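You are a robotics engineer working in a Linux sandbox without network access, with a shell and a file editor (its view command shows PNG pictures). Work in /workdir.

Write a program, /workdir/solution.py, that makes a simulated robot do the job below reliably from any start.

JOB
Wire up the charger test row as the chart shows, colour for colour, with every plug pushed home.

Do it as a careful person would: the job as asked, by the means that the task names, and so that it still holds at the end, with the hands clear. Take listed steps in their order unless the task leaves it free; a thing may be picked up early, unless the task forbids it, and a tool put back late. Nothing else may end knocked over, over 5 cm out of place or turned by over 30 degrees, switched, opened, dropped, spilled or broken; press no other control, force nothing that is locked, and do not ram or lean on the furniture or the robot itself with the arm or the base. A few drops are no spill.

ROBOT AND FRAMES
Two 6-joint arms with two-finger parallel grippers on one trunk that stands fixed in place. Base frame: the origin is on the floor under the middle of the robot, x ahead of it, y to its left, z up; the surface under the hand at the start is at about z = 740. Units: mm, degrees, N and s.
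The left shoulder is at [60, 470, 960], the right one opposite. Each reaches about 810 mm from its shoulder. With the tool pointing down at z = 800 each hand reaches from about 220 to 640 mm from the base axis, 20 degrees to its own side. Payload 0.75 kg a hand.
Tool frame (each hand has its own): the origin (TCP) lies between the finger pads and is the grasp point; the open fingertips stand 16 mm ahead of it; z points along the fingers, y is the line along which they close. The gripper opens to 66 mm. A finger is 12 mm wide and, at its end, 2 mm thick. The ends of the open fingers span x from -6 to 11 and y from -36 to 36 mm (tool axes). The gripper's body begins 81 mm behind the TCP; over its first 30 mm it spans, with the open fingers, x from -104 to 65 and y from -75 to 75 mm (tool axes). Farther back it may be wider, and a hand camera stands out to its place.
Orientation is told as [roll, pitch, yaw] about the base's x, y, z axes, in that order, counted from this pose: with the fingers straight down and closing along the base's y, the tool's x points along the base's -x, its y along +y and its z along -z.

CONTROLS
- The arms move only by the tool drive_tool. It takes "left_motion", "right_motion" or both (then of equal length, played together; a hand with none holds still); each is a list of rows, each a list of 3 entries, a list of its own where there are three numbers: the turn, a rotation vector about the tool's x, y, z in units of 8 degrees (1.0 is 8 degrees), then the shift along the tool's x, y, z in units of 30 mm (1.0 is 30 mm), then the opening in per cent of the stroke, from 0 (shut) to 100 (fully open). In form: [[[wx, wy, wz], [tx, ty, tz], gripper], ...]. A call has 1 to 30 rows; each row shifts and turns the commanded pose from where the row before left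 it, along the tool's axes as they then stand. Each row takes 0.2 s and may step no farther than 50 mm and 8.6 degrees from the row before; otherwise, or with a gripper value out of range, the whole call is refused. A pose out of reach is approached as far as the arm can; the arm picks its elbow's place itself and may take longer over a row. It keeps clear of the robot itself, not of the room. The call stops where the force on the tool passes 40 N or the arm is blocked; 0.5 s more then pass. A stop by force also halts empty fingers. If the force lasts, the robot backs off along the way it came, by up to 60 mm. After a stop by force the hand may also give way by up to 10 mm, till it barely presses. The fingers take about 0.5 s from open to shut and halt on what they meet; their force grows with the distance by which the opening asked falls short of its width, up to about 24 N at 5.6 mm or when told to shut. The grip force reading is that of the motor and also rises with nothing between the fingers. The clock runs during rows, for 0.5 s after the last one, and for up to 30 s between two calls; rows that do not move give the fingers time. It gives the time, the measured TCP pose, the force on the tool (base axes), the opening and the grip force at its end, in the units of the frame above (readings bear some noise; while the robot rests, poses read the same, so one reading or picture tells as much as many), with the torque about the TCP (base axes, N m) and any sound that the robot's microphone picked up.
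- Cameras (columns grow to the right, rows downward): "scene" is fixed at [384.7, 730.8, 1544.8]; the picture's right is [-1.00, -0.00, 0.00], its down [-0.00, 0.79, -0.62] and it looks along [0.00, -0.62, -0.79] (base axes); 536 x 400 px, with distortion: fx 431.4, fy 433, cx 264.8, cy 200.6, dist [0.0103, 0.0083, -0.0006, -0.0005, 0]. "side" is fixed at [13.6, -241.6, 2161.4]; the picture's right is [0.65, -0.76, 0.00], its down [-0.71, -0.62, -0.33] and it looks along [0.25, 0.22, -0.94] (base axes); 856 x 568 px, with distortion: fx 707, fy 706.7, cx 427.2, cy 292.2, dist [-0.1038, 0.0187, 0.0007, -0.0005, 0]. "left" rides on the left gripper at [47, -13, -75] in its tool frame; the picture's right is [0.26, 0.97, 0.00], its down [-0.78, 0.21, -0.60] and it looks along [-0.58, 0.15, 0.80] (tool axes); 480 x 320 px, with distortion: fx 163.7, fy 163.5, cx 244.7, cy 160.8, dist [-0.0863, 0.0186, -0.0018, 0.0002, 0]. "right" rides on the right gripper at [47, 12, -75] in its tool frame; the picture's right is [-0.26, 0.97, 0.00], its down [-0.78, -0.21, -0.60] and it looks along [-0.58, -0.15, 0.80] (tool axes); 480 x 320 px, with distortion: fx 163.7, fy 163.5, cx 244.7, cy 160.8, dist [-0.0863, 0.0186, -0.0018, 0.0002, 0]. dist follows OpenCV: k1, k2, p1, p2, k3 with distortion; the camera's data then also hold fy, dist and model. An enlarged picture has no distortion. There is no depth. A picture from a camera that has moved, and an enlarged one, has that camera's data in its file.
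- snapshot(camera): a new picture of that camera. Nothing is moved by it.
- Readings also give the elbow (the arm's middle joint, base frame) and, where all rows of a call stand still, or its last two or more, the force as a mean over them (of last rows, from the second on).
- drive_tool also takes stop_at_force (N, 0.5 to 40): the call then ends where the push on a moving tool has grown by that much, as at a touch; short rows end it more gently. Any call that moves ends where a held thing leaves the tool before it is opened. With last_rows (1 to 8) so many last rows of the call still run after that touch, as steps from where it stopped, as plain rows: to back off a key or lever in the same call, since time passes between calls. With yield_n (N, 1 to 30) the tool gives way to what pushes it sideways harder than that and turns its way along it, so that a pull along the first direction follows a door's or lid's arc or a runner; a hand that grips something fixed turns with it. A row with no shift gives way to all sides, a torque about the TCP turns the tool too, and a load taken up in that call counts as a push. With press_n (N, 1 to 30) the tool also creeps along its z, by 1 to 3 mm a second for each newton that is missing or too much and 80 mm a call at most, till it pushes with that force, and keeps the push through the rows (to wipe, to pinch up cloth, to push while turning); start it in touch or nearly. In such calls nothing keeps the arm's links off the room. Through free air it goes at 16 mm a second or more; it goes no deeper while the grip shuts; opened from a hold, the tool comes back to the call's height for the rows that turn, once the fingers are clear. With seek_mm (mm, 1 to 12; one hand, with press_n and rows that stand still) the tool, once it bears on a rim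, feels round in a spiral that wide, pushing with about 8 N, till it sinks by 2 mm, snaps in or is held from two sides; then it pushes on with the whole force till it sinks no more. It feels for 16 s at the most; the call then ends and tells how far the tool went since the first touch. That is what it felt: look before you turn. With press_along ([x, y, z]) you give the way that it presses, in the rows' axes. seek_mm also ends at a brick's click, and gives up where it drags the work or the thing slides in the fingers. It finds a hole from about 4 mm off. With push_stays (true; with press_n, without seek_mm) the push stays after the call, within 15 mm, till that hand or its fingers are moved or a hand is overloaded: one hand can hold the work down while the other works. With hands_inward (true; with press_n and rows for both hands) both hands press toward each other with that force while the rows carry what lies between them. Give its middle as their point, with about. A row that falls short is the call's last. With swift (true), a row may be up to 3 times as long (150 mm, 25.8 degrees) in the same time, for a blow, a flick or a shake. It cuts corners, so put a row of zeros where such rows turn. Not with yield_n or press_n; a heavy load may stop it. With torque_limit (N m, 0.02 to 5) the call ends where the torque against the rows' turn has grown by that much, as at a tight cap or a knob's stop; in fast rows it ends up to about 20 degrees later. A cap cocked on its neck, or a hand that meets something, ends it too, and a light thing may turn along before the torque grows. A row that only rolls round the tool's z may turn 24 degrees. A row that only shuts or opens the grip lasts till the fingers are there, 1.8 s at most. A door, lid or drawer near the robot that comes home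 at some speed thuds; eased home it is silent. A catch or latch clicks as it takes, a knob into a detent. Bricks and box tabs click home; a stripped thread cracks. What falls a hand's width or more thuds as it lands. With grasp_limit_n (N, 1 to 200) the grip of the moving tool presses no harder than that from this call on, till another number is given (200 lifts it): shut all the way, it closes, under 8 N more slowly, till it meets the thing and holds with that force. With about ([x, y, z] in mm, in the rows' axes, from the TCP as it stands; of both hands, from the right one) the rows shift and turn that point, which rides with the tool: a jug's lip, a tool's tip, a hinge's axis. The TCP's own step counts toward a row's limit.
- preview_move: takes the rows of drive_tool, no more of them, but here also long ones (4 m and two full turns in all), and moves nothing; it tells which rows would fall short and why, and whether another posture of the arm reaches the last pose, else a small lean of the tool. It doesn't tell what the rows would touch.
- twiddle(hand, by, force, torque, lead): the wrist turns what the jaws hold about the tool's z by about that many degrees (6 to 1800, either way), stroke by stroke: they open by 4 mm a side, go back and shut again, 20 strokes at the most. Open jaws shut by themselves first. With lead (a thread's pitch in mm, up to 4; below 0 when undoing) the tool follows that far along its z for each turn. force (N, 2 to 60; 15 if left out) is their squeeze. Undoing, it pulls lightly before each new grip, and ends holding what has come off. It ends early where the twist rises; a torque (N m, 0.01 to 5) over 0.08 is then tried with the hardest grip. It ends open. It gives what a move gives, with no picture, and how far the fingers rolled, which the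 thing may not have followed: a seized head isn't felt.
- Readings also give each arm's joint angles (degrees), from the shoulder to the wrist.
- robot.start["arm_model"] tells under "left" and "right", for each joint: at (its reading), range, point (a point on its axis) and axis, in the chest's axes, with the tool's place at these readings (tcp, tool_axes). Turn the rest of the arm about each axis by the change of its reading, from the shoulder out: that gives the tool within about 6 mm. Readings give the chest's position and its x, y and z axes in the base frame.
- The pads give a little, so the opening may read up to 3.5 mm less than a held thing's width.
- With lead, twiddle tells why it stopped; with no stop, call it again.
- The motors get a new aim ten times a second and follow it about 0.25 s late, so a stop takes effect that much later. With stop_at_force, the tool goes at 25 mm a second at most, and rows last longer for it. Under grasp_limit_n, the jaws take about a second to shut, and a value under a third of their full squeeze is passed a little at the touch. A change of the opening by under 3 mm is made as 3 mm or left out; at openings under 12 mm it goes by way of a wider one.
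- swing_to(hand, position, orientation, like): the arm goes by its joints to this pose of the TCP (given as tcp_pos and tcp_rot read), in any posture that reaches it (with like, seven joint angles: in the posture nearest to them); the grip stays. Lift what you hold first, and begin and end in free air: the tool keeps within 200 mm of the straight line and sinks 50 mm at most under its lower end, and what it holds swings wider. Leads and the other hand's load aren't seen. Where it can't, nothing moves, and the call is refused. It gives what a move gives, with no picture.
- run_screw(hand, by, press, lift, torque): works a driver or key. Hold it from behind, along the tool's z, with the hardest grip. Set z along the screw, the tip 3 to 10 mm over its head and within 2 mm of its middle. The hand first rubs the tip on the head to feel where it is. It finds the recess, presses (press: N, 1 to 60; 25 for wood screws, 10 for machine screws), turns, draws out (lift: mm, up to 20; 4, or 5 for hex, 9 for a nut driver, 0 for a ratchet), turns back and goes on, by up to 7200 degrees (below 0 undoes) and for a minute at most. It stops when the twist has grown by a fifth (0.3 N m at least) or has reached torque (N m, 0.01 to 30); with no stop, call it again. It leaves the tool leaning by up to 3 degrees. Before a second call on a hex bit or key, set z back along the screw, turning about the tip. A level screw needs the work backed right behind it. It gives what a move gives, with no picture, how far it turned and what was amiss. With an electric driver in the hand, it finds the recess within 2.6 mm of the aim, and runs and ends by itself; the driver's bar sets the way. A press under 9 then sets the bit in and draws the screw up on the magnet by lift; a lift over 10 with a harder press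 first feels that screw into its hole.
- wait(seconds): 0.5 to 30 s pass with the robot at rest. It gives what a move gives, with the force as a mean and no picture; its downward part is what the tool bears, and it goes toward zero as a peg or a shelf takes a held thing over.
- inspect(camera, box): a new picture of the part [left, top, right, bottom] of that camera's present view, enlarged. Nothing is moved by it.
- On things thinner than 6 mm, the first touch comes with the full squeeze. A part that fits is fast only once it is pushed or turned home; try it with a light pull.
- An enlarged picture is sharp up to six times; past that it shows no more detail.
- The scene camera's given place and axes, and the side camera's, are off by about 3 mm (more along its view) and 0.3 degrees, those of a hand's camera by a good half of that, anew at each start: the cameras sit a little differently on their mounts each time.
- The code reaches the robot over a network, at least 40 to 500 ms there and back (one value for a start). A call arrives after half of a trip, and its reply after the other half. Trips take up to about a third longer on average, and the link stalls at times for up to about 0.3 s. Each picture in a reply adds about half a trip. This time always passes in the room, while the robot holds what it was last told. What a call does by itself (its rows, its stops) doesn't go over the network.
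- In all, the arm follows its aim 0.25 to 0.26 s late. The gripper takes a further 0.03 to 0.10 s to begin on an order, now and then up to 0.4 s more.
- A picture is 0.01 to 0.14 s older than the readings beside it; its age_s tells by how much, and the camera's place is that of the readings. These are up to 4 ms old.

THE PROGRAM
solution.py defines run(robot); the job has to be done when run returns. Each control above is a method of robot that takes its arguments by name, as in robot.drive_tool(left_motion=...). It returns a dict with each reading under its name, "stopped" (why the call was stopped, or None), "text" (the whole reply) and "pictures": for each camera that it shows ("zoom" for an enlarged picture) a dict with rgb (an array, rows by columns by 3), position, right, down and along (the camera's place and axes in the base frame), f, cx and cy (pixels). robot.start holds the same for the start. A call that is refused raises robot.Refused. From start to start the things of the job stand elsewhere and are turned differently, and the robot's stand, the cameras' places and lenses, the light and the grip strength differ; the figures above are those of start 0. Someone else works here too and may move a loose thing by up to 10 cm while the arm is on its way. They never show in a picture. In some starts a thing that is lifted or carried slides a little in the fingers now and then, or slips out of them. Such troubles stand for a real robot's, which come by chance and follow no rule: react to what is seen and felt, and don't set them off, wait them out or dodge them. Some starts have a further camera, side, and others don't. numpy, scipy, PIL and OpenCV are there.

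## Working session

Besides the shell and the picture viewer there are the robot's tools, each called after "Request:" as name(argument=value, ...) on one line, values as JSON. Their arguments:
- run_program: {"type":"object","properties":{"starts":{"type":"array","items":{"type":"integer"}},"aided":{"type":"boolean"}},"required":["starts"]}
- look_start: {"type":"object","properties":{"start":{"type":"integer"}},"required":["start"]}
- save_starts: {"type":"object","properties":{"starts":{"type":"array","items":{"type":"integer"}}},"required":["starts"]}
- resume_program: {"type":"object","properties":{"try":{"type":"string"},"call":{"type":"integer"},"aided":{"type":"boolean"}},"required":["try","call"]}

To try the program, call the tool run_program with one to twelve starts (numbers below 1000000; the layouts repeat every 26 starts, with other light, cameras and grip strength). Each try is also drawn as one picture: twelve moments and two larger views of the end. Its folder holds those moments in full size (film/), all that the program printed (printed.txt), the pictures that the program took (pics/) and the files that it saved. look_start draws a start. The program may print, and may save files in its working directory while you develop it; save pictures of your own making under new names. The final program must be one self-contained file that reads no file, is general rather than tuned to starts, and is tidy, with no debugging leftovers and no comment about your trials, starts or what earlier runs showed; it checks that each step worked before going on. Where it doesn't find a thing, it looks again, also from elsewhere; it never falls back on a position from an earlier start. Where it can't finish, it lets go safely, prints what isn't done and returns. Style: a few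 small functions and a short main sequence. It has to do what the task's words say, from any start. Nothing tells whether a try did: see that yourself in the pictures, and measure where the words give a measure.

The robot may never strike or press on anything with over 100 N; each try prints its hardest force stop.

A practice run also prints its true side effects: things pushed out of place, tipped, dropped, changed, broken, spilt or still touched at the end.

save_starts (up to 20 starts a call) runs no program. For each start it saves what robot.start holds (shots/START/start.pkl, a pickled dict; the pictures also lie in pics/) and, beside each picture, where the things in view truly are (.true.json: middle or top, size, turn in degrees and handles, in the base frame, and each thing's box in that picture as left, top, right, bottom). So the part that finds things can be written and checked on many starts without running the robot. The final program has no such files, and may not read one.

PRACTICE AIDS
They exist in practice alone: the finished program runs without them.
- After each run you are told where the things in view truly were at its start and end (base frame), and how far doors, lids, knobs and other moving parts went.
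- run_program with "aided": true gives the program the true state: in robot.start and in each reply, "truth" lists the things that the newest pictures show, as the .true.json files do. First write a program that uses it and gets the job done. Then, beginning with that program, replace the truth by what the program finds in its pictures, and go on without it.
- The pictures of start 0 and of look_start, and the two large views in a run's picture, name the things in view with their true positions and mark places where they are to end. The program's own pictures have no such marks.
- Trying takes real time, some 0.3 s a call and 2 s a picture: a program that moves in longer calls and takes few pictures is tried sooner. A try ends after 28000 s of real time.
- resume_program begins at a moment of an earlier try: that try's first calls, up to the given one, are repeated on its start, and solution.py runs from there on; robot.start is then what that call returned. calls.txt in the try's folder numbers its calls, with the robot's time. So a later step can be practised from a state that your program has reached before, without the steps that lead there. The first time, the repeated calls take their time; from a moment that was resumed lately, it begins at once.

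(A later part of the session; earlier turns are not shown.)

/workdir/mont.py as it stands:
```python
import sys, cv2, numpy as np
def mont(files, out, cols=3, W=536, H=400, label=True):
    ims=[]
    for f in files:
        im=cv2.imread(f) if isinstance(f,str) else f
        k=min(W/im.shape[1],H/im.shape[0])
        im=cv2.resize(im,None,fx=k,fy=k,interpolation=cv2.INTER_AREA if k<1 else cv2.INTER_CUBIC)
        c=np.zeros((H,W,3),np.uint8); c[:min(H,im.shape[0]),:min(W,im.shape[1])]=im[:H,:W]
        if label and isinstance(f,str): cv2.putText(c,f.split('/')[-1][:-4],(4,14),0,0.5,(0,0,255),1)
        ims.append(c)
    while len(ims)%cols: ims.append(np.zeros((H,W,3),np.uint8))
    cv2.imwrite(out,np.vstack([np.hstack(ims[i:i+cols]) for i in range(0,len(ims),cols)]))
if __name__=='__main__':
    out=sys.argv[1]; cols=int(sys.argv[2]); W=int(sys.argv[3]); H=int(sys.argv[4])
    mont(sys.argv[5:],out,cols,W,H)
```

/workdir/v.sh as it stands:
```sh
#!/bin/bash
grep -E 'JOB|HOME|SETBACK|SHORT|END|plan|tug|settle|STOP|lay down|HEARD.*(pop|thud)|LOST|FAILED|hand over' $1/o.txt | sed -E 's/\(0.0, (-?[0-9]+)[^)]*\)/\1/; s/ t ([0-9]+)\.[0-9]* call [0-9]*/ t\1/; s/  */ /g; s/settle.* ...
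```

```bash
cd /workdir && ./v.sh runs/025_start1 170
```

```text
blue -139 [-126 -272 -80] ASIDE#0 t104|stage R 0 (20, 0) r 0 cl 14|lay down [-100 -200 -30] tw 2
yellow 179 [-149 -80 90] ASIDE#0 t138
yellow 179 [-173 -59 80] ASIDE#0 t143|stage R 0 (5, 0) r -0 cl 14|lay down [-180 40 60] tw -3
yellow 179 [-179 41 60] ASIDE#1 t193|stage L 0 (20, 0) r -0 cl 6|lay down [-160 320 30] tw -2
yellow 27 [-150 -416 -90] ASIDE#0 t233
orange -346 [-48 -330 -90]#0 t240|stage R 1 (20, 12) r -2 cl 0|lay down [-100 -340 -90] tw 4
orange -219 [-60 -8 100]#0 t272|insert R 0 (20, 0) r -0 cl 0|HOME
orange -346 [-98 -342 -90]#1 t330
orange -346 False#1 t334
orange -346 [-116 -406 -50]#1 t353|insert R 0 (20, 0) r 2 cl 0|HOME
white -179 [-153 96 -100]#0 t408|stage L 0 (20, 0) r -0 cl 26|lay down [-140 -120 -60] tw 0
white -27 [-90 429 80]#0 t456
white -179 [-135 -126 -60]#1 t462|insert R 0 (30, 0) r 0 cl 5|HOME
white -27 False#0 t519
white -27 [-123 97 80]#0 t530|stage L 0 (20, 0) r -0 cl 8|lay down [-100 60 30] tw -0
white -27 [-97 63 50]#1 t575|insert R 0 (30, 0) r 0 cl 0|HOME
red 346 [-161 277 90]#0 t644
red 346 [-155 243 90]#0 t651|stage L 0 (20, 0) r 2 cl 17|SETBACK outer something is under the fingers
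red 346 [-155 242 90]#1 t668|stage L 0 (20, 0) r 1 cl 12|SETBACK outer something is under the fingers
red 346 [-155 243 90]#2 t685|stage L 0 (20, 0) r 1 cl 8|lay down [-120 200 30] tw -0
red 346 [-123 206 50]#3 t732|stage L 0 (20, 0) r 2 cl 0|lay down [-100 240 30] tw 0
red 346 [-96 241 50]#4 t758|insert L 0 (25, 0) r 1 cl 0|HOME
red 219 [-87 -41 -50]#0 t807
red 219 False#0 t810
red 219 [-173 112 -80]#0 t813|stage L 0 (20, 0) r 3 cl 21|lay down [-100 180 -30] tw 0
red 219 [-99 177 -30]#1 t844|insert L 1 (20, 0) r 3 cl 0|HOME
black -99 [-97 -139 -70]#0 t890|insert R 0 (30, 0) r -6 cl 3|SETBACK outer the plug is not as it was
black -99 [-93 -147 -70]#1 t905
yellow 179 [-165 326 50]#2 t906|insert L 0 (30, 0) r 3 cl 0|HOME
yellow 27 [-198 20 -70]#0 t961|stage L 0 (20, 0) r 3 cl 16|lay down [-120 80 0] tw -0
yellow 27 [-128 45 -30]#1 t1009|insert L 0 (20, 0) r -1 cl 1|STOP force|HOME
black -99 [-93 -147 -70]#1 t1067
green -292 [-180 -421 -90]#0 t1075|insert R 1 (30, 0) r -4 cl 0|STOP force|
green -292 [-180 -419 -90]#1 t1097|insert R 0 (30, 0) r -1 cl 0|HOME
green 139 [-224 212 100]#0 t1146|insert L 0 (30, 0) r 0 cl 0|HOME
black -99 [-93 -147 -70]#1 t1202|insert R 0 (30, 0) r -2 cl 4|SETBACK outer the plug is not as it was
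black -99 [-93 -147 -70]#2 t1217
black 99 [-153 240 90]#0 t1218|insert L 0 (30, 0) r 2 cl 2|HOME
black -99 [-93 -147 -70]#2 t1274
black -99 False#2 t1281|tug black [-116 -96 -66] R 1 by [-65 112 0]|POP|SETBACK outer the hand is held back
LOST white -179 False
LOST white -27 True
white -27 [-16 -22 -13]#2 t1423|insert R 0 (30, 0) r 2 cl 0|POP|FAILED|lay down [-120 -20 0] tw 0
black -99 [-152 -48 -40]#3 t1695|stage L 0 (20, 0) r 0 cl 13|lay down [-140 0 -30] tw -0
black -99 [-139 -0 -30]#4 t1734|insert R 0 (30, 0) r -3 cl 1|HOME
white -179 [-143 -109 -50]#2 t1799
white -27 [-112 -44 180]#3 t1802
white -27 [-95 -66 40]#3 t1811
white -27 [-18 -75 0]#3 t1817|None None inf None r -5 cl 0|tug white [-53 -72 -18] R 0 by [-130 0 0]|POP
LOST black -99 False
white -27 [-147 -84 -30]#4 t1866|stage R 0 (20, 0) r -88 cl 0|lay down [-120 -100 0] tw -89
white -179 [-126 -104 -30]#2 t1901|stage R 0 (20, 0) r -89 cl 0|lay down [-100 -120 0] tw -89
white -27 [-86 -123 30]#5 t1938|insert R 2 (20, 0) r 6 cl 3|HOME|SETBACK outer the hand is held back
white -179 [-150 -178 -140]#3 t2058|stage R 0 (20, 0) r 88 cl 0|lay down [-100 -140 -60] tw -88
white -179 [-99 -148 -70]#4 t2106|stage R 0 (20, 0) r -89 cl 0|lay down [-100 -120 0] tw -89
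white -179 False#5 t2136
white -179 [-113 -158 -50]#5 t2150|stage R 0 (20, 0) r 89 cl 0|lay down [-100 -120 0] tw 89
black -99 [-21 -40 -50]#5 t2181
black -99 False#5 t2184|tug black [-80 -11 -18] R 1 by [-130 0 0]|POP
LOST black 99 False
black 99 [-41 62 0]#1 t2322|stage L 1 (20, -12) r -8 cl 0|lay down [-120 0 -60] tw -1
black -99 [-99 9 -40]#6 t2366|stage L 0 (20, 0) r -4 cl 0|lay down [-120 -20 0] tw -1
black 99 [-112 -17 -20]#2 t2400|insert L 0 (30, 0) r 4 cl 0|HOME
black -99 [-88 -80 -50]#7 t2459|stage R 0 (20, 12) r 27 cl 0|lay down [-120 0 0] tw 2
blue 292 [-201 373 90]#0 t2498|insert L 0 (25, 0) r -1 cl 0|HOME
blue -139 [-94 -226 -30]#1 t2551|stage R 0 (20, 0) r -1 cl 16|lay down [-100 -180 0] tw -0|STOP L the|
blue -139 False#2 t2579
blue -139 [-105 -228 -40]#2 t2581|insert R 1 (25, 15) r 31 cl 5|HOME
white -179 [-99 -121 -40]#6 t2628|stage R 0 (20, 0) r -0 cl 14|lay down [-140 -140 -60] tw -0
white -179 [-135 -143 -60]#7 t2664|stage R 0 (20, 0) r 2 cl 17|lay down [-100 -180 0] tw -0
white -179 [-100 -182 -30]#8 t2699|POP|insert R 0 (30, 0) r -0 cl 0|STOP L the|SETBACK the plug has shifted in the fingers|SETBACK outer the plug has shifted in the finge
LOST blue -139 False
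LOST white -27 True
white -27 [-15 -27 1]#6 t2789|insert R 1 (30, 0) r -0 cl 0|POP|HOME
blue -139 [-21 -102 20]#3 t2886|stage R 0 (20, -12) r -1 cl 0|lay down [-120 -160 30] tw -4
blue -139 [-109 -161 0]#4 t2926|insert R 0 (30, 0) r 0 cl 0|POP|HOME
LOST blue -139 True
blue -139 [-18 -140 0]#5 t3040|stage R 0 (20, 0) r -0 cl 12|lay down [-140 -140 0] tw 0
blue -139 [-136 -142 0]#6 t3075|insert R 0 (30, 0) r -0 cl 0|HOME
white -179 [-30 -179 -20]#9 t3129|None None inf None r 25 cl 0|tug white [-96 -129 -66] R 0 by [-122 44 0]
black -99 [-111 -33 -70]#8 t3159|insert R 1 (20, 0) r -17 cl 8|SETBACK outer the plug is not as it was
black -99 [-113 -41 -50]#9 t3171|insert R 0 (30, 0) r -4 cl 12|STOP force|STOP force|FAILED|lay down [-100 -0 30] tw -0
black -99 [-80 -2 -40]#10 t3282|insert R 2 (30, 19) r 39 cl 0|SETBACK outer the plug is not as it was
black -99 [-86 -3 -10]#11 t3295|stage L 0 (20, 0) r -11 cl 0|lay down [-140 -160 -60] tw 1
white -179 [-81 -100 20]#10 t3331|insert R 0 (30, 0) r 0 cl 0|HOME
black -99 [-137 -129 -90]#12 t3389|insert R 2 (30, 0) r 14 cl 14|HOME
LOST white -27 True
white -27 [-15 -24 -9]#7 t3470|stage R 0 (20, 0) r -0 cl 0|POP|lay down [-140 -80 0] tw 0
white -27 [-108 -12 40]#8 t3529|stage R 0 (5, 22) r -52 cl 7|lay down [-120 -100 30] tw 89
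white -27 [-53 -73 -50]#9 t3564
white -27 False#9 t3568|pop, POP|POP|THUD
LOST black -99 False
LOST white -179 False
LOST black 99 False
black 99 [-157 -20 80]#3 t3605
black 99 [-117 -6 100]#3 t3611|stage R 0 (20, 0) r -0 cl 0|lay down [-100 0 0] tw 0
black 99 [-97 -0 10]#4 t3642|insert L 0 (30, 10) r 20 cl 0|HOME
black -99 [-87 -165 70]#13 t3694
black -99 [-99 -141 -60]#13 t3702|insert R 1 (30, 0) r -5 cl 0|HOME
white -27 [-100 -255 100]#9 t3763
white -27 False#9 t3768
white -27 [-123 -59 110]#9 t3783|stage R 0 (20, 0) r -89 cl 0|lay down [-140 -40 60] tw 89
white -27 [-126 -37 110]#10 t3815|stage R 0 (20, 22) r 44 cl 22|SETBACK outer the fingers are empty
white -27 False#11 t3851
white -27 [-138 -41 80]#11 t3863|stage R 0 (20, 12) r 23 cl 7|lay down [-180 80 60] tw 2
white -179 [-198 -356 -50]#11 t3907
white -27 [-174 85 60]#12 t3912|insert L 1 (39, 0) r 0 cl 0|HOME
white -179 False#11 t4101
white -179 [-147 -220 -60]#11 t4107|stage R 0 (20, 0) r 0 cl 9|SETBACK outer the fingers are empty
white -179 False#12 t4130
white -179 [-138 -258 -70]#12 t4135|insert R 0 (30, -12) r -24 cl 7|SETBACK outer the plug is not as it was
white -179 [-142 -249 -70]#13 t4148|insert R 1 (25, 14) r 29 cl 8|settle -2|HOME
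LOST black -99 True
black -99 [-15 -99 -2]#14 t4240|insert R 1 (30, 0) r 2 cl 10|POP|HOME
END 14 {} real 2794
```

```bash
cd /workdir && ./v.sh runs/025_start2 150; ./v.sh runs/025_start4 150
```

```text
black -99 [-123 -210 -80] ASIDE#0 t133|stage R 0 (20, 0) r -0 cl 13|lay down [-160 -200 -30] tw -1
orange -346 [-36 -371 -90]#0 t167|stage R 2 (35, 0) r 4 cl 0|lay down [-100 -400 -90] tw 0
orange -346 [-98 -396 -80]#1 t215|insert R 0 (20, 0) r -2 cl 0|HOME
orange -219 [-48 -45 90]#0 t285
orange -219 False#0 t290
orange -219 [-124 -229 120]#0 t299
orange -219 [-75 -124 60]#0 t304|insert R 0 (20, 0) r 0 cl 0|HOME
green 139 [-95 326 90] ASIDE#0 t377|stage L 0 (20, 0) r 3 cl 0|lay down [-120 200 90] tw -2
red 346 [-48 370 80]#0 t423|stage L 0 (20, -12) r -0 cl 0|lay down [-100 360 90] tw -2
red 219 [-98 47 -90]#0 t459|insert L 0 (30, 0) r 2 cl 0|HOME
red 346 [-99 361 90]#1 t536
red 346 [-100 410 40]#1 t540|insert L 0 (20, 0) r 2 cl 0|HOME
green -292 [-114 -307 -90]#0 t602
green 139 [-120 203 90]#1 t610|insert L 0 (30, 0) r 3 cl 0|HOME
green -292 [-126 -365 -130]#0 t679|insert R 1 (25, 0) r -0 cl 0|HOME
yellow 179 [-144 -56 70]#0 t763|stage R 0 (5, 0) r 0 cl 13|lay down [-100 40 30] tw -0
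white -179 [-156 8 -70] ASIDE#0 t812|stage L 0 (20, 0) r 1 cl 18|lay down [-160 -120 -60] tw -0
yellow 179 [-101 41 30]#1 t872
yellow 179 [-134 60 80]#1 t878|insert L 0 (20, 0) r 3 cl 0|HOME
yellow 27 [-207 -252 -100]#0 t945
yellow 27 [-254 -372 -110]#0 t953
yellow 27 False#0 t959
yellow 27 [-191 -77 -100]#0 t964|stage L 0 (20, 0) r 1 cl 24|lay down [-100 20 0] tw 0
yellow 27 [-113 -17 -40]#1 t1017
yellow 27 False#1 t1020
yellow 27 [-41 187 20]#1 t1037
yellow 27 False#1 t1041
yellow 27 [-165 25 -80]#1 t1051
yellow 27 False#1 t1060
yellow 27 [-168 95 80]#1 t1078
yellow 27 False#1 t1083
yellow 27 [-162 23 -70]#1 t1119
yellow 27 False#1 t1128|tug yellow [-123 -6 -36] R 0 by [-68 57 0]
yellow 27 [-192 14 -60]#2 t1189|stage L 0 (20, 0) r -0 cl 20|lay down [-100 0 0] tw -1
yellow 27 [-99 -11 -20]#3 t1234|stage L 0 (20, 0) r -0 cl 0|lay down [-100 -40 0] tw -0
yellow 27 [-93 -50 -20]#4 t1280|insert L 0 (30, 0) r -0 cl 3|HOME
black -99 [-16 -122 -50]#1 t1349
black -99 [-27 -159 -20]#1 t1356|insert R 0 (30, 0) r -0 cl 0|HOME
black 99 [-184 235 60]#0 t1430
black 99 False#0 t1438
black 99 [-135 159 70]#0 t1453|stage L 0 (20, 0) r 3 cl 12|lay down [-200 80 90] tw -1
black 99 [-199 85 70]#1 t1487|insert L 0 (30, 0) r 3 cl 0|STOP force|STOP force|STOP force|STOP force|STOP force|STOP force|STOP force|STOP force|STOP
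black 99 [-194 62 -40]#2 t1629|insert L 2 (20, -17) r -35 cl 0|HOME
white -179 [-134 -131 -100]#1 t1698|insert R 0 (30, 0) r 0 cl 0|HOME
white -27 [-189 191 130]#0 t1766
white -27 False#0 t1776
white -27 [-150 103 110]#0 t1782|stage L 0 (5, 0) r -0 cl 10|lay down [-100 60 60] tw 0
white -27 [-96 66 50]#1 t1824|stage R 0 (20, 0) r -0 cl 10|lay down [-100 -60 0] tw 2|STOP force||THUD
white -27 False#2 t1870
white -27 [-88 45 50]#2 t1883|stage R 0 (20, 0) r 0 cl 9|lay down [-120 -40 0] tw 1|POP
LOST yellow 27 False
LOST yellow 179 True
yellow 179 [-15 179 4]#2 t1957|insert L 0 (30, 0) r -1 cl 0|POP|HOME
white -27 [-130 -18 30]#3 t2030|stage R 0 (20, 0) r -0 cl 4|lay down [-100 0 0] tw -0
white -27 [-108 14 20]#4 t2064|insert R 0 (30, 0) r -0 cl 0|THUD|STOP L the||
white -27 False#5 t2097
white -27 [-131 71 70]#5 t2111|stage L 0 (20, 0) r -0 cl 13|lay down [-100 0 0] tw -0
white -27 [-111 21 30]#6 t2154|insert R 0 (30, 0) r 0 cl 11|settle 16|lay down [-100 -20 30] tw 0
white -27 [-97 -21 30]#7 t2220|stage R 0 (20, 0) r -0 cl 0|lay down [-100 0 0] tw -0
yellow 27 False#5 t2258
yellow 27 [-179 -56 -80]#5 t2271|stage L 0 (20, 12) r 16 cl 13|lay down [-100 -40 -30] tw -0
yellow 27 [-102 -41 -40]#6 t2308|insert L 0 (30, 0) r -1 cl 0|HOME
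blue 292 [-242 423 90]#0 t2380|insert L 0 (25, 0) r 1 cl 0|HOME
blue -139 [-246 -212 -90]#0 t2442|stage R 2 (20, -22) r -1 cl 0|lay down [-100 -40 0] tw -5
blue -139 [-99 -41 0]#1 t2494|insert R 0 (30, 0) r -0 cl 0|HOME
white -27 [-117 21 30]#8 t2561|insert R 0 (30, 0) r -0 cl 13|STOP force|HOME
END 14 {} real 1610


red 219 [-51 40 -80] ASIDE#0 t95|stage L 0 (35, 12) r 6 cl 0|lay down [-180 260 90] tw -1
white -179 [-156 176 -110] ASIDE#0 t143|stage L 0 (20, 0) r 0 cl 0|lay down [-120 0 -30] tw -0
white -179 [-112 -9 -50] ASIDE#1 t197|stage R 0 (20, 0) r -0 cl 0|lay down [-100 -120 -30] tw 0
black -99 [-45 -136 -80]#0 t241|stage R 0 (20, 12) r -0 cl 0|lay down [-100 -180 -90] tw 2
black -99 [-96 -181 -90]#1 t276|insert R 0 (30, 0) r -1 cl 0|HOME
black 99 [-263 177 150]#0 t335|stage L 0 (20, -12) r 2 cl 1|lay down [-100 20 -60] tw -0
white -27 [-27 489 70]#0 t400
white -27 [-30 153 50]#0 t406|stage L 1 (20, -22) r 0 cl 0|SETBACK outer something is under the fingers
white -27 [-29 158 50]#1 t434|stage L 1 (20, -22) r 0 cl 0|lay down [-100 120 60] tw -13
white -179 [-97 -139 -60]#2 t482|stage R 0 (20, 0) r -89 cl 0|lay down [-100 -180 -30] tw -88
white -27 [-80 134 50]#2 t523
white -27 False#2 t527
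white -179 [-102 -189 -70]#3 t533|stage R 0 (20, 0) r -89 cl 0|lay down [-100 -160 -30] tw -89
white -179 [-110 -179 -80]#4 t567|stage R 0 (20, 0) r -89 cl 0|lay down [-100 -160 -30] tw 89
white -179 [-99 -180 -70]#5 t609|stage R 0 (20, 0) r -89 cl 0|lay down [-100 -220 0] tw -89
white -179 [-87 -243 -30]#6 t647|insert R 0 (30, 0) r 0 cl 0|HOME
white -27 False#2 t722
white -27 [-117 24 50]#2 t728|stage R 0 (20, -12) r 74 cl 0|lay down [-100 40 30] tw -89
white -27 [-104 57 50]#3 t766|stage R 0 (20, 0) r 89 cl 0|lay down [-100 60 30] tw 89
green 139 [-107 382 80] ASIDE#0 t805|stage L 0 (20, 0) r -0 cl 0|lay down [-100 200 0] tw -0
red 219 [-69 155 -10]#1 t856|insert L 0 (30, 0) r 1 cl 0|HOME
black 99 [-55 -65 -110]#1 t915
black 99 [-184 -47 -40]#1 t924|stage R 0 (20, 12) r 32 cl 13|SETBACK outer something is under the fingers
black 99 [-183 -47 -50]#2 t951|insert L 1 (35, 21) r 43 cl 6|settle -4|HOME
white -27 [-109 64 60]#4 t1030
white -27 [-78 62 50]#4 t1038|stage R 0 (20, 0) r 90 cl 10|lay down [-100 -100 30] tw 88
white -27 [-127 -41 20]#5 t1074|stage R 0 (20, 0) r 89 cl 0|lay down [-100 -80 -0] tw 89
white -27 [-95 -84 -10]#6 t1117|stage R 0 (20, 0) r -89 cl 0|lay down [-120 -60 30] tw -89
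red 346 [-198 248 30]#0 t1179|stage L 0 (20, 0) r -0 cl 6|lay down [-160 260 0] tw 0
red 346 [-158 260 0]#1 t1215|insert L 1 (20, 0) r -24 cl 0|settle 25|HOME
yellow 179 [-212 -48 110]#0 t1301|stage R 0 (20, 0) r 1 cl 1|lay down [-140 140 60] tw -0
yellow 179 [-138 142 70]#1 t1357|insert L 0 (25, 0) r 3 cl 0|HOME
yellow 27 [-146 -375 -80]#0 t1430
yellow 27 False#0 t1438
yellow 27 [-167 -98 -90]#0 t1446|stage R 0 (20, 0) r -1 cl 30|lay down [-120 -40 -60] tw 0
yellow 27 [-117 -42 -60]#1 t1486|insert R 0 (30, 0) r -2 cl 0|settle 0|HOME
green 139 [-92 206 -20]#1 t1562|insert L 0 (25, 0) r 2 cl 0|STOP force|HOME
green -292 [-194 -245 -90]#0 t1630|insert R 0 (30, 0) r 0 cl 0|HOME
orange -346 [-135 -303 -90]#0 t1693|insert R 0 (20, 0) r -2 cl 0|HOME
orange -219 [-194 17 120]#0 t1755
orange -219 False#0 t1760
orange -219 [-122 -68 120]#0 t1774|stage R 0 (20, 0) r -0 cl 11|lay down [-140 -160 90] tw -1
orange -219 [-138 -152 80]#1 t1808|insert R 0 (20, 0) r -0 cl 0|HOME
blue 292 [-210 311 90]#0 t1912|insert L 0 (30, 0) r 0 cl 0|HOME
blue -139 [-269 -319 -100]#0 t1978
blue -139 False#0 t1986
blue -139 [-258 -242 -100]#0 t2001|insert R 1 (30, 0) r -2 cl 0|STOP force|
blue -139 [-258 -242 -100]#1 t2031|insert R 0 (30, 0) r -0 cl 0|STOP force|STOP force|STOP force|STOP force|STOP force|STOP force|STOP force|STOP forc
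blue -139 [-100 -171 -20]#2 t2164|insert R 1 (30, 0) r 0 cl 0|HOME
white -27 [-91 55 170]#7 t2224|stage R 0 (20, -12) r 80 cl 7|lay down [-120 -40 90] tw 89
white -27 [-121 -41 80]#8 t2277|insert R 0 (20, 0) r -0 cl 0|STOP force|STOP force|HOME
LOST white -179 True
white -179 [-15 -177 -6]#7 t2381|None None inf None r 4 cl 2|tug white [-99 -86 78] R 0 by [-122 44 0]|POP
white -179 [-115 -94 -40]#8 t2443|insert R 0 (30, 0) r -1 cl 14|POP|HOME
LOST blue 292 False
blue 292 [-47 252 60]#1 t2533|stage L 3 (5, -22) r 7 cl 0|lay down [-120 200 30] tw -24
blue 292 [-114 206 30]#2 t2582|insert L 0 (30, 0) r -1 cl 0|HOME
END 14 {} real 1635
```

```bash
cd /workdir && cat > jp.sh <<'EOF'
#!/bin/bash
# jp.sh run t0 t1 [cols] : montage of debug pictures between robot times
r=$1; f=$(awk -v a=$2 -v b=$3 '/^JOB/{for(i=1;i<=NF;i++) if($i=="t") t=$(i+1)} t>=a && t<=b && /\[d[0-9]+\]/{match($0,/d[0-9]+/); print substr($0,RSTART,RLENGTH)}' $r/o.txt)
fs=""; for x in $f; do fs="$fs $(ls $r/${x}_*)"; done
echo $fs | wc -w
python3 mont.py m.png ${4:-4} ${5:-480} ${6:-320} $fs
EOF
chmod +x jp.sh; ./jp.sh runs/025_start1 0 240
```

```text
37
```

View /workdir/m.png

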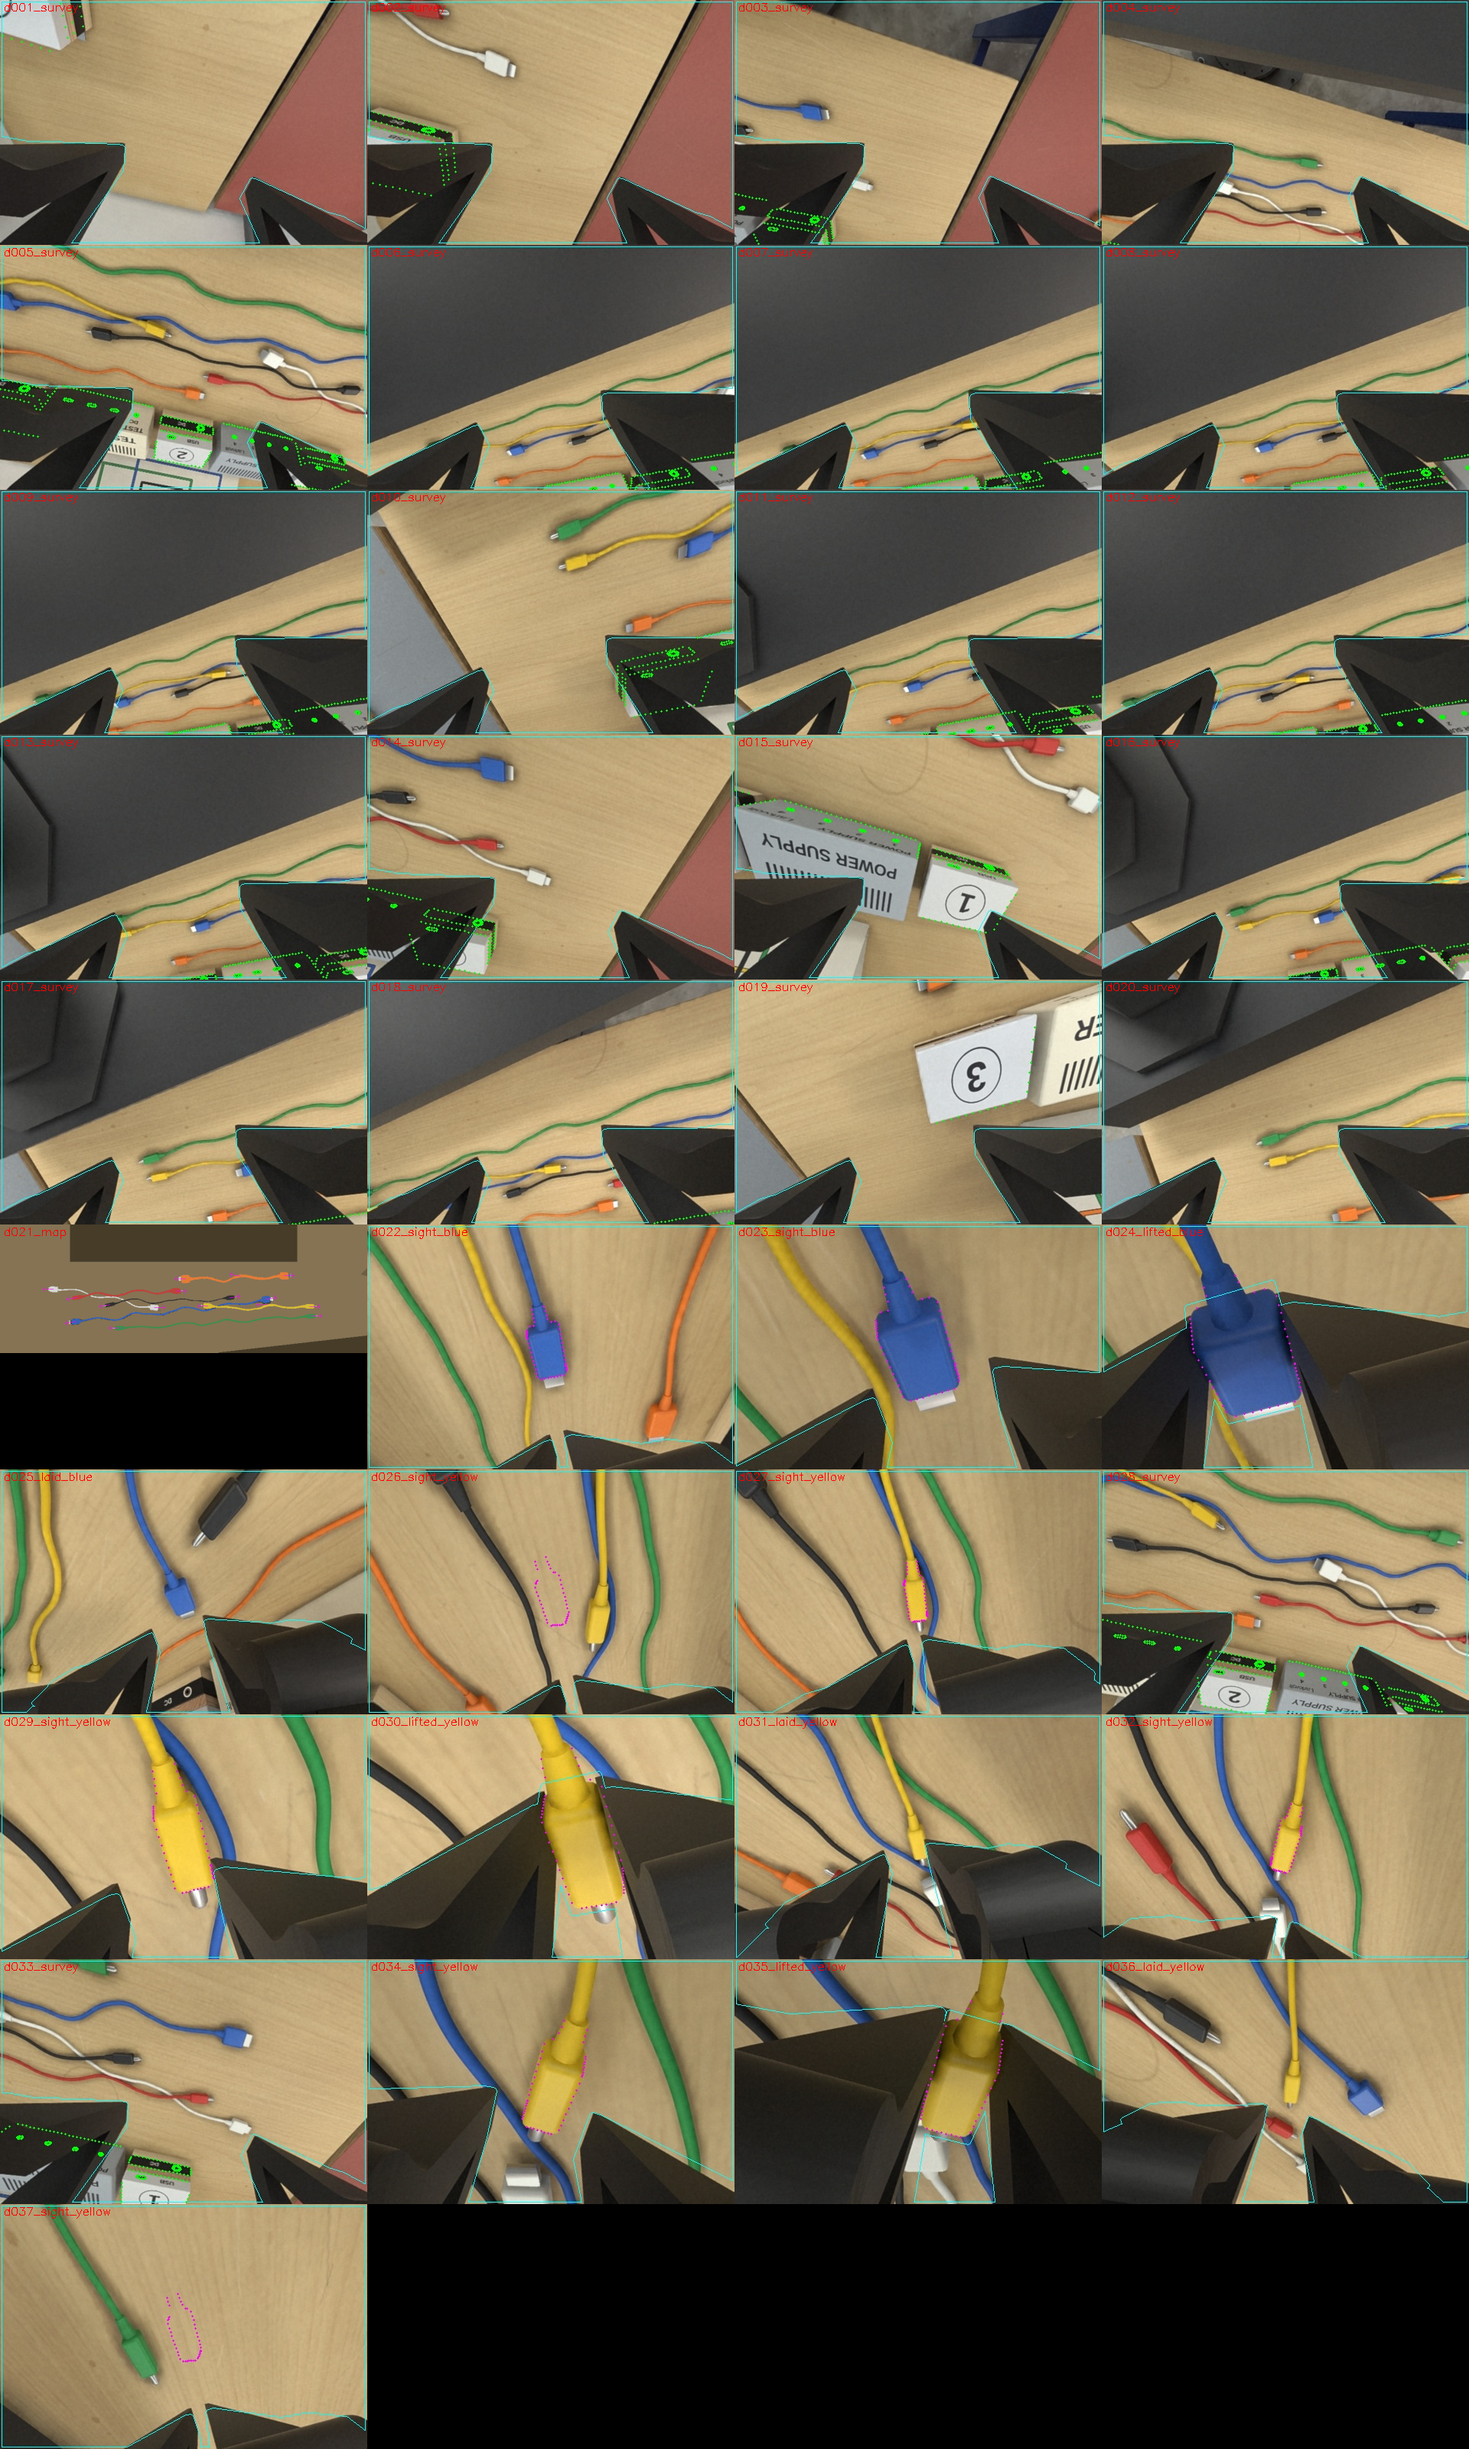

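```bash
cd /workdir && cat src/model.py
```

```text
# ---------------------------------------------------------------- the things of the job
# Everything is placed in the row's frame: the origin is on the bench under the middle
# of the front faces, x runs into the boxes, y to the left and z up.

PITCH = 159.5
STATIONS = (2 * PITCH, 0.0, -2 * PITCH)
SUPPLY, METER = PITCH, -PITCH
STATION_SIZE = (70.6, 53.2, 80.1)       # depth, half width, height
CASE_SIZE = (86.0, 90.3, 78.1)
BOXES = [(np.array([0, y - w, 0]), np.array([d, y + w, h]))
         for ys, (d, w, h) in ((STATIONS, STATION_SIZE), ((SUPPLY, METER), CASE_SIZE)) for y in ys]
BENCH_HEIGHT = 740.0
STAND = (np.array([-400.0, -900, 800]), np.array([181.0, 900, 832]))      # the robot's own slab, base frame


def station_dc(number):
    return 0.0, STATIONS[number - 1] + 27, 29.9


def station_usb(number):
    return 0.0, STATIONS[number - 1] - 27, 68.0


def case_socket(middle, place):
    return 0.0, middle + 100 - 40 * place, 33.9


CHART = {
    'red': (station_dc(1), case_socket(SUPPLY, 1)),
    'yellow': (case_socket(SUPPLY, 2), station_dc(2)),
    'green': (case_socket(SUPPLY, 3), station_dc(3)),
    'black': (case_socket(SUPPLY, 4), case_socket(METER, 1)),
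    'blue': (station_usb(1), case_socket(METER, 2)),
    'white': (station_usb(2), case_socket(METER, 3)),
    'orange': (case_socket(METER, 4), station_usb(3)),
}
USB = ('blue', 'white', 'orange')

# A plug's frame: the origin in the middle of its body, x toward the tip.
BODY = 13.0                             # half length of the body
TIP = 23.0
CORD = 2.2                              # a cord's radius


def half_size(colour):
    return np.array([BODY, 9.0 if colour in USB else 6.0, 6.0])


def period(colour):
    """The roll after which a plug looks the same."""
    return 180 if colour in USB else 90


def lead_length(colour):
    return distance(*CHART[colour]) + 195


def seated(socket, roll=0.0):
    """The pose of a plug that is home."""
    return pose(socket - BODY * X, euler(roll, 0, 0))


TONES = {name: np.array(rgb, float) for name, rgb in {
    'wood': (190, 165, 120), 'shade': (112, 96, 68), 'grain': (165, 125, 95), 'hole': (60, 50, 40),
    'grey': (125, 135, 150), 'cream': (200, 195, 180),
    'red': (190, 66, 60), 'yellow': (216, 188, 52), 'green': (62, 142, 78), 'black': (48, 47, 46),
    'blue': (58, 98, 178), 'white': (215, 215, 213), 'orange': (228, 124, 55)}.items()}
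LEADS = list(CHART)

# The hand in tool axes, as convex parts. A finger's y counts outward from its pad.
FINGER = [np.array([(s * x, y, z) for s in (1, -1) for x, y, z in part], float) for part in (
    [(6.2, 0.8, 16.3), (6.2, 2.8, 16.3), (6, 2.5, -48), (12.5, 22, -14), (12, 20, -48)],
    [(12.5, 10, -20), (12.5, 20, -14), (12.5, 29, -15), (12.5, 36, -21), (12.5, 37, -32), (12.5, 5, -48)],
    [(12, 5, -40), (12, 36, -34), (14, 6, -68), (14, 40, -68)])]
HOUSING = [corners(low, high) for low, high in (
    ((-28, -75, -111), (28, 75, -81)), ((-104, -30, -130), (65, 30, -81)), ((20, -30, -90), (60, 30, -68)))]


def fingers(opening):
    return [(part + opening / 2 * Y) * [1, s, 1] for part in FINGER for s in (1, -1)]


@lru_cache
def hand_points(opening):
    return np.array([a + t * (b - a) for part in fingers(opening) + HOUSING
                     for a, b in combinations(part, 2) for t in np.linspace(0, 1, 5)])


def row_edges():
    """Points on the row's sharp edges. Each has a tangent, a direction across it, the normal
    of its face, the step in log colour across it, a side that must be unseen, and a weight."""
    edges, none = [], np.zeros(3)

    def step(a, b):
        return np.log(TONES[b] / TONES[a])

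    def line(a, b, across, normal, change, gap, unseen=none, weight=1.0):
        a, b = np.array(a, float), np.array(b, float)
        count = max(2, int(np.linalg.norm(b - a) / gap))
        for t in (np.arange(count) + 0.5) / count:
            edges.append((a + t * (b - a), unit(b - a), across, normal, change, unseen, weight))

    def ring(middle, radius, change, count):
        for angle in np.arange(count) * 2 * np.pi / count:
            out = np.cos(angle) * Y + np.sin(angle) * Z
            edges.append((middle + radius * out, np.cross(X, out), out, -X, change, none, 1.0))

    def slot(middle, change):
        for s in (1, -1):
            line(middle + 2.9 * s * Z - 6 * Y, middle + 2.9 * s * Z + 6 * Y, s * Z, -X, change, 2.5)
            line(middle + 6.7 * s * Y - 2 * Z, middle + 6.7 * s * Y + 2 * Z, s * Y, -X, change, 1.3)

    depth, half, top = STATION_SIZE
    for number, y in enumerate(STATIONS, 1):
        for z, below, above in ((19.5, 'wood', 'black'), (42.8, 'black', 'grain'), (57.7, 'grain', 'white')):
            line([0, y - half + 3, z], [0, y + half - 3, z], Z, -X, step(below, above), 6)
            for s in (1, -1):
                line([3, y + s * half, z], [depth - 3, y + s * half, z], Z, s * Y, step(below, above), 8)
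        ring(station_dc(number), 7.15, step('white', 'black'), 16)
        ring(station_dc(number), 4.95, step('black', 'white'), 12)
        slot(station_usb(number), step('hole', 'white'))
        rim = step('white', 'wood')
        for s in (1, -1):
            side = y + s * (half - 0.3)
            line([0.6, side, 22], [0.6, side, 41], s * Y, -X, step('black', 'wood'), 4, s * Y, 0.3)
            line([4, side, top - 0.5], [depth - 4, side, top - 0.5], s * Y, Z, rim, 8, s * Y, 0.3)
        line([depth - 0.5, y - half + 4, top - 0.5], [depth - 0.5, y + half - 4, top - 0.5], X, Z, rim, 8, X, 0.3)
    depth, half, top = CASE_SIZE
    for y, tone in ((SUPPLY, 'grey'), (METER, 'cream')):
        for place in (1, 2, 3, 4):
            if y == SUPPLY or place == 1:
                ring(case_socket(y, place), 3.3, step('hole', tone), 16)
            else:
                slot(case_socket(y, place), step('hole', tone))
        hue = step('wood', tone) - step('wood', tone).mean()
        line([0, y - half + 5, 2.3], [0, y + half - 5, 2.3], Z, -X, hue, 6, weight=0.4)
        for s in (1, -1):
            side = y + s * (half - 0.5)
            line([1, side, 7], [1, side, top - 5], s * Y, -X, -hue, 8, s * Y, 0.2)
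    return [np.array(column, float) for column in zip(*edges)]


ROW_EDGES = row_edges()


def row_outline(eye, around=(0, 0, 0), radius=np.inf):
    points, tangents, across, normals, steps, unseen, weights = ROW_EDGES
    sight = unit(eye - points)
    seen = ((sight * normals).sum(1) > 0.15) & ((sight * unseen).sum(1) <= 0)
    seen &= np.linalg.norm(points - around, axis=1) < radius
    for low, high in BOXES:
        seen &= ~crosses(points + 2 * normals, sight, low, high)
    return points[seen], tangents[seen], across[seen], weights[seen], steps[seen]


def plug_outline(eye, colour, rounding=2.0):
    """Points on the silhouette of a plug's rounded body and strain relief."""
    half = half_size(colour)
    core, axes, found = half - rounding, np.eye(3), []
    for k in range(3):
        i, j = (k + 1) % 3, (k + 2) % 3
        for a, b in product((1, -1), repeat=2):
            middle = a * core[i] * axes[i] + b * core[j] * axes[j]
            out = unit(np.cross(axes[k], eye - middle))
            out *= np.sign(a * out[i] + b * out[j])
            if min(a * out[i], b * out[j]) >= 0:
                found += [(middle + t * axes[k] + rounding * out, axes[k], out)
                          for t in np.linspace(-core[k], core[k], 10 if k == 0 else 8)]
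    body = len(found)
    for s, x in product((1, -1), np.linspace(-22, -14.5, 5)):
        out = s * unit(np.cross(X, eye))
        found.append((x * X + (3.9 + 0.1 * (x + BODY)) * out, unit(X + 0.1 * out), out))
    points, tangents, across = (np.array(column) for column in zip(*found))
    sight = unit(eye - points)
    relief = np.arange(len(points)) >= body
    behind = crosses(points - 60 * sight, sight, -half - 0.5, half + 0.5)
    under = crosses(points - 60 * sight, sight, np.array([-30, -3.6, -3.6]), np.array([-BODY - 1, 3.6, 3.6]))
    keep = np.where(relief, ~behind, ~under)
    return points[keep], tangents[keep], across[keep], np.where(relief, 0.5, 1.0)[keep], None
```

```bash
cd /workdir && awk '/^JOB black.*t 890/{s=1} /^JOB yellow.*t 906/{exit} s' runs/025_start1/o.txt | cut -c1-170; awk '/^JOB black.*t 1202/{s=1} /^JOB black \(0.0, 99.*t 1218/{exit} s' runs/025_start1/o.txt | cut -c1-170;  awk '/^JOB black.*t 1274/{s=1} /^CHECK/{if(s)exit} s' runs/025_start1/o.txt | cut -c1-170
```

```text
JOB black (0.0, -99.5, 33.9) [ -97.8 -139.8    6. ] [  0.   0. -70.]  try 0 t 890.3 call 612
  sight black [ -93.  -147.6    9.8] [ -6.2 -11.4 -70.6] 32 0.6 merit 11.8 under 1.3
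    [d104]
  plan insert right 0.35 (30, 0) lies -6.2 clutter 3
  sight black [ -91.7 -151.     5.4] [ -4.5   2.3 -72.4] 26 0.53 merit 10.2 under -1.3
    [d105]
  SETBACK outer the plug is not as it was
JOB black (0.0, -99.5, 33.9) [ -93.8 -147.8    6. ] [  0.   0. -70.]  try 1 t 905.5 call 621
  sight black [ -93.5 -144.7   11.5] [ -1.4  -9.5 -70.9] 23 0.43 merit 5.0 under 3.7
    [d106]
JOB black (0.0, -99.5, 33.9) [ -93.8 -147.8    6. ] [  0.   0. -70.]  try 1 t 1202.0 call 842
  sight black [ -91.7 -150.1    6. ] [ -2.2   4.6 -72.3] 30 0.59 merit 13.0 under -1.0
    [d130]
  plan insert right 0.15 (30, 0) lies -2.2 clutter 4
  sight black [ -89.5 -150.7    4.3] [-17.1   1.9 -66.1] 22 0.45 merit 6.2 under -3.1
    [d131]
  SETBACK outer the plug is not as it was
JOB black (0.0, -99.5, 33.9) [ -93.8 -147.8    6. ] [  0.   0. -70.]  try 2 t 1217.8 call 851
  sight black [ -93.1 -145.6   12.7] [ -4.3  13.3 -73. ] 28 0.57 merit 5.8 under 4.0
    [d132]
JOB black (0.0, -99.5, 33.9) [ -93.8 -147.8    6. ] [  0.   0. -70.]  try 2 t 1274.1 call 891
  sight black [ -90.7 -149.     8.5] [-14.   18.2 -67.5] 22 0.46 merit 4.6 under -1.5
    [d137]
JOB black (0.0, -99.5, 33.9) False  try 2 t 1281.4 call 894
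  look [-134.25   14.25    6.  ] right
    [d138]
  look [-192.75  363.75    6.  ] left
    [d139]
  look [-284.25 -269.25    6.  ] right
    [d140]
  look [-231.75  102.75    6.  ] left
    [d141]
  look [-279.75 -299.25    6.  ] right
    [d142]
  look [-287.25 -239.25    6.  ] right
    [d143]
  look [-254.25 -279.75    6.  ] right
    [d144]
  look [-18.75 240.75   6.  ] left
    [d145]
  look [-3.75 99.75  6.  ] left
    [d146]
  look [-62.25 534.75   6.  ] left
    [d147]
  look [  66.75 -378.75    6.  ] right
    [d148]
  look [-285.75  359.25    6.  ] left
    [d149]
  look [-281.25  -69.75    6.  ] right
    [d150]
  look [-107.25 -473.25    6.  ] right
    [d151]
  look [ -3.75 132.75   6.  ] left
    [d152]
  look [ -20.25 -218.25    6.  ] right
    [d153]
  look [102.75 387.75   6.  ] left
    [d154]
  look [ -3.75 174.75   6.  ] left
    [d155]
  look [-297.75  -95.25    6.  ] right
    [d156]
  look [-248.25 -575.25    6.  ] right
    [d157]
    [d158] map {'red': 0, 'yellow': 1, 'green': 0, 'black': 0, 'blue': 2, 'white': 0, 'orange': 3}
  tug black [-116.2  -96.8    2.2] [  0.   0. -66.] right 1.0907369634685942 by [-65.   112.58   0.  ]
    l [-1.28  2.34  7.55] [ 1.03 -0.62  2.37] [ -9.4 -11.4   4.6]
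    l [-0.53  2.41  4.74] [ 1.74 -1.31  1.7 ] [-5.6 -4.7 11. ]
    l [-0.6   2.21  4.77] [ 1.9  -2.15  0.08] [ 5.4 12.  14.7]
    l [-0.91  2.09  4.76] [ 2.18 -3.26 -1.41] [-1.6  0.9 11.7]
    l [-0.79  2.12  4.76] [ 2.6  -4.31 -2.91] [-2.1  1.6 14.9]
  lowered [-0.89  2.    4.76] [ 1.67 -1.33  1.7 ]
  opening 2.9
    [d159]
  HEARD pop right 1391.3
  SETBACK outer the hand is held back
  look [ -22.   -319.     48.95] right
    [d160]
```

```bash
cd /workdir/runs/025_start1 && python3 ../../mont.py ../../m.png 3 640 427 d104* d105* d130* d131* d137* d138* d158* d159* d162*
```

```text
(no output)
```

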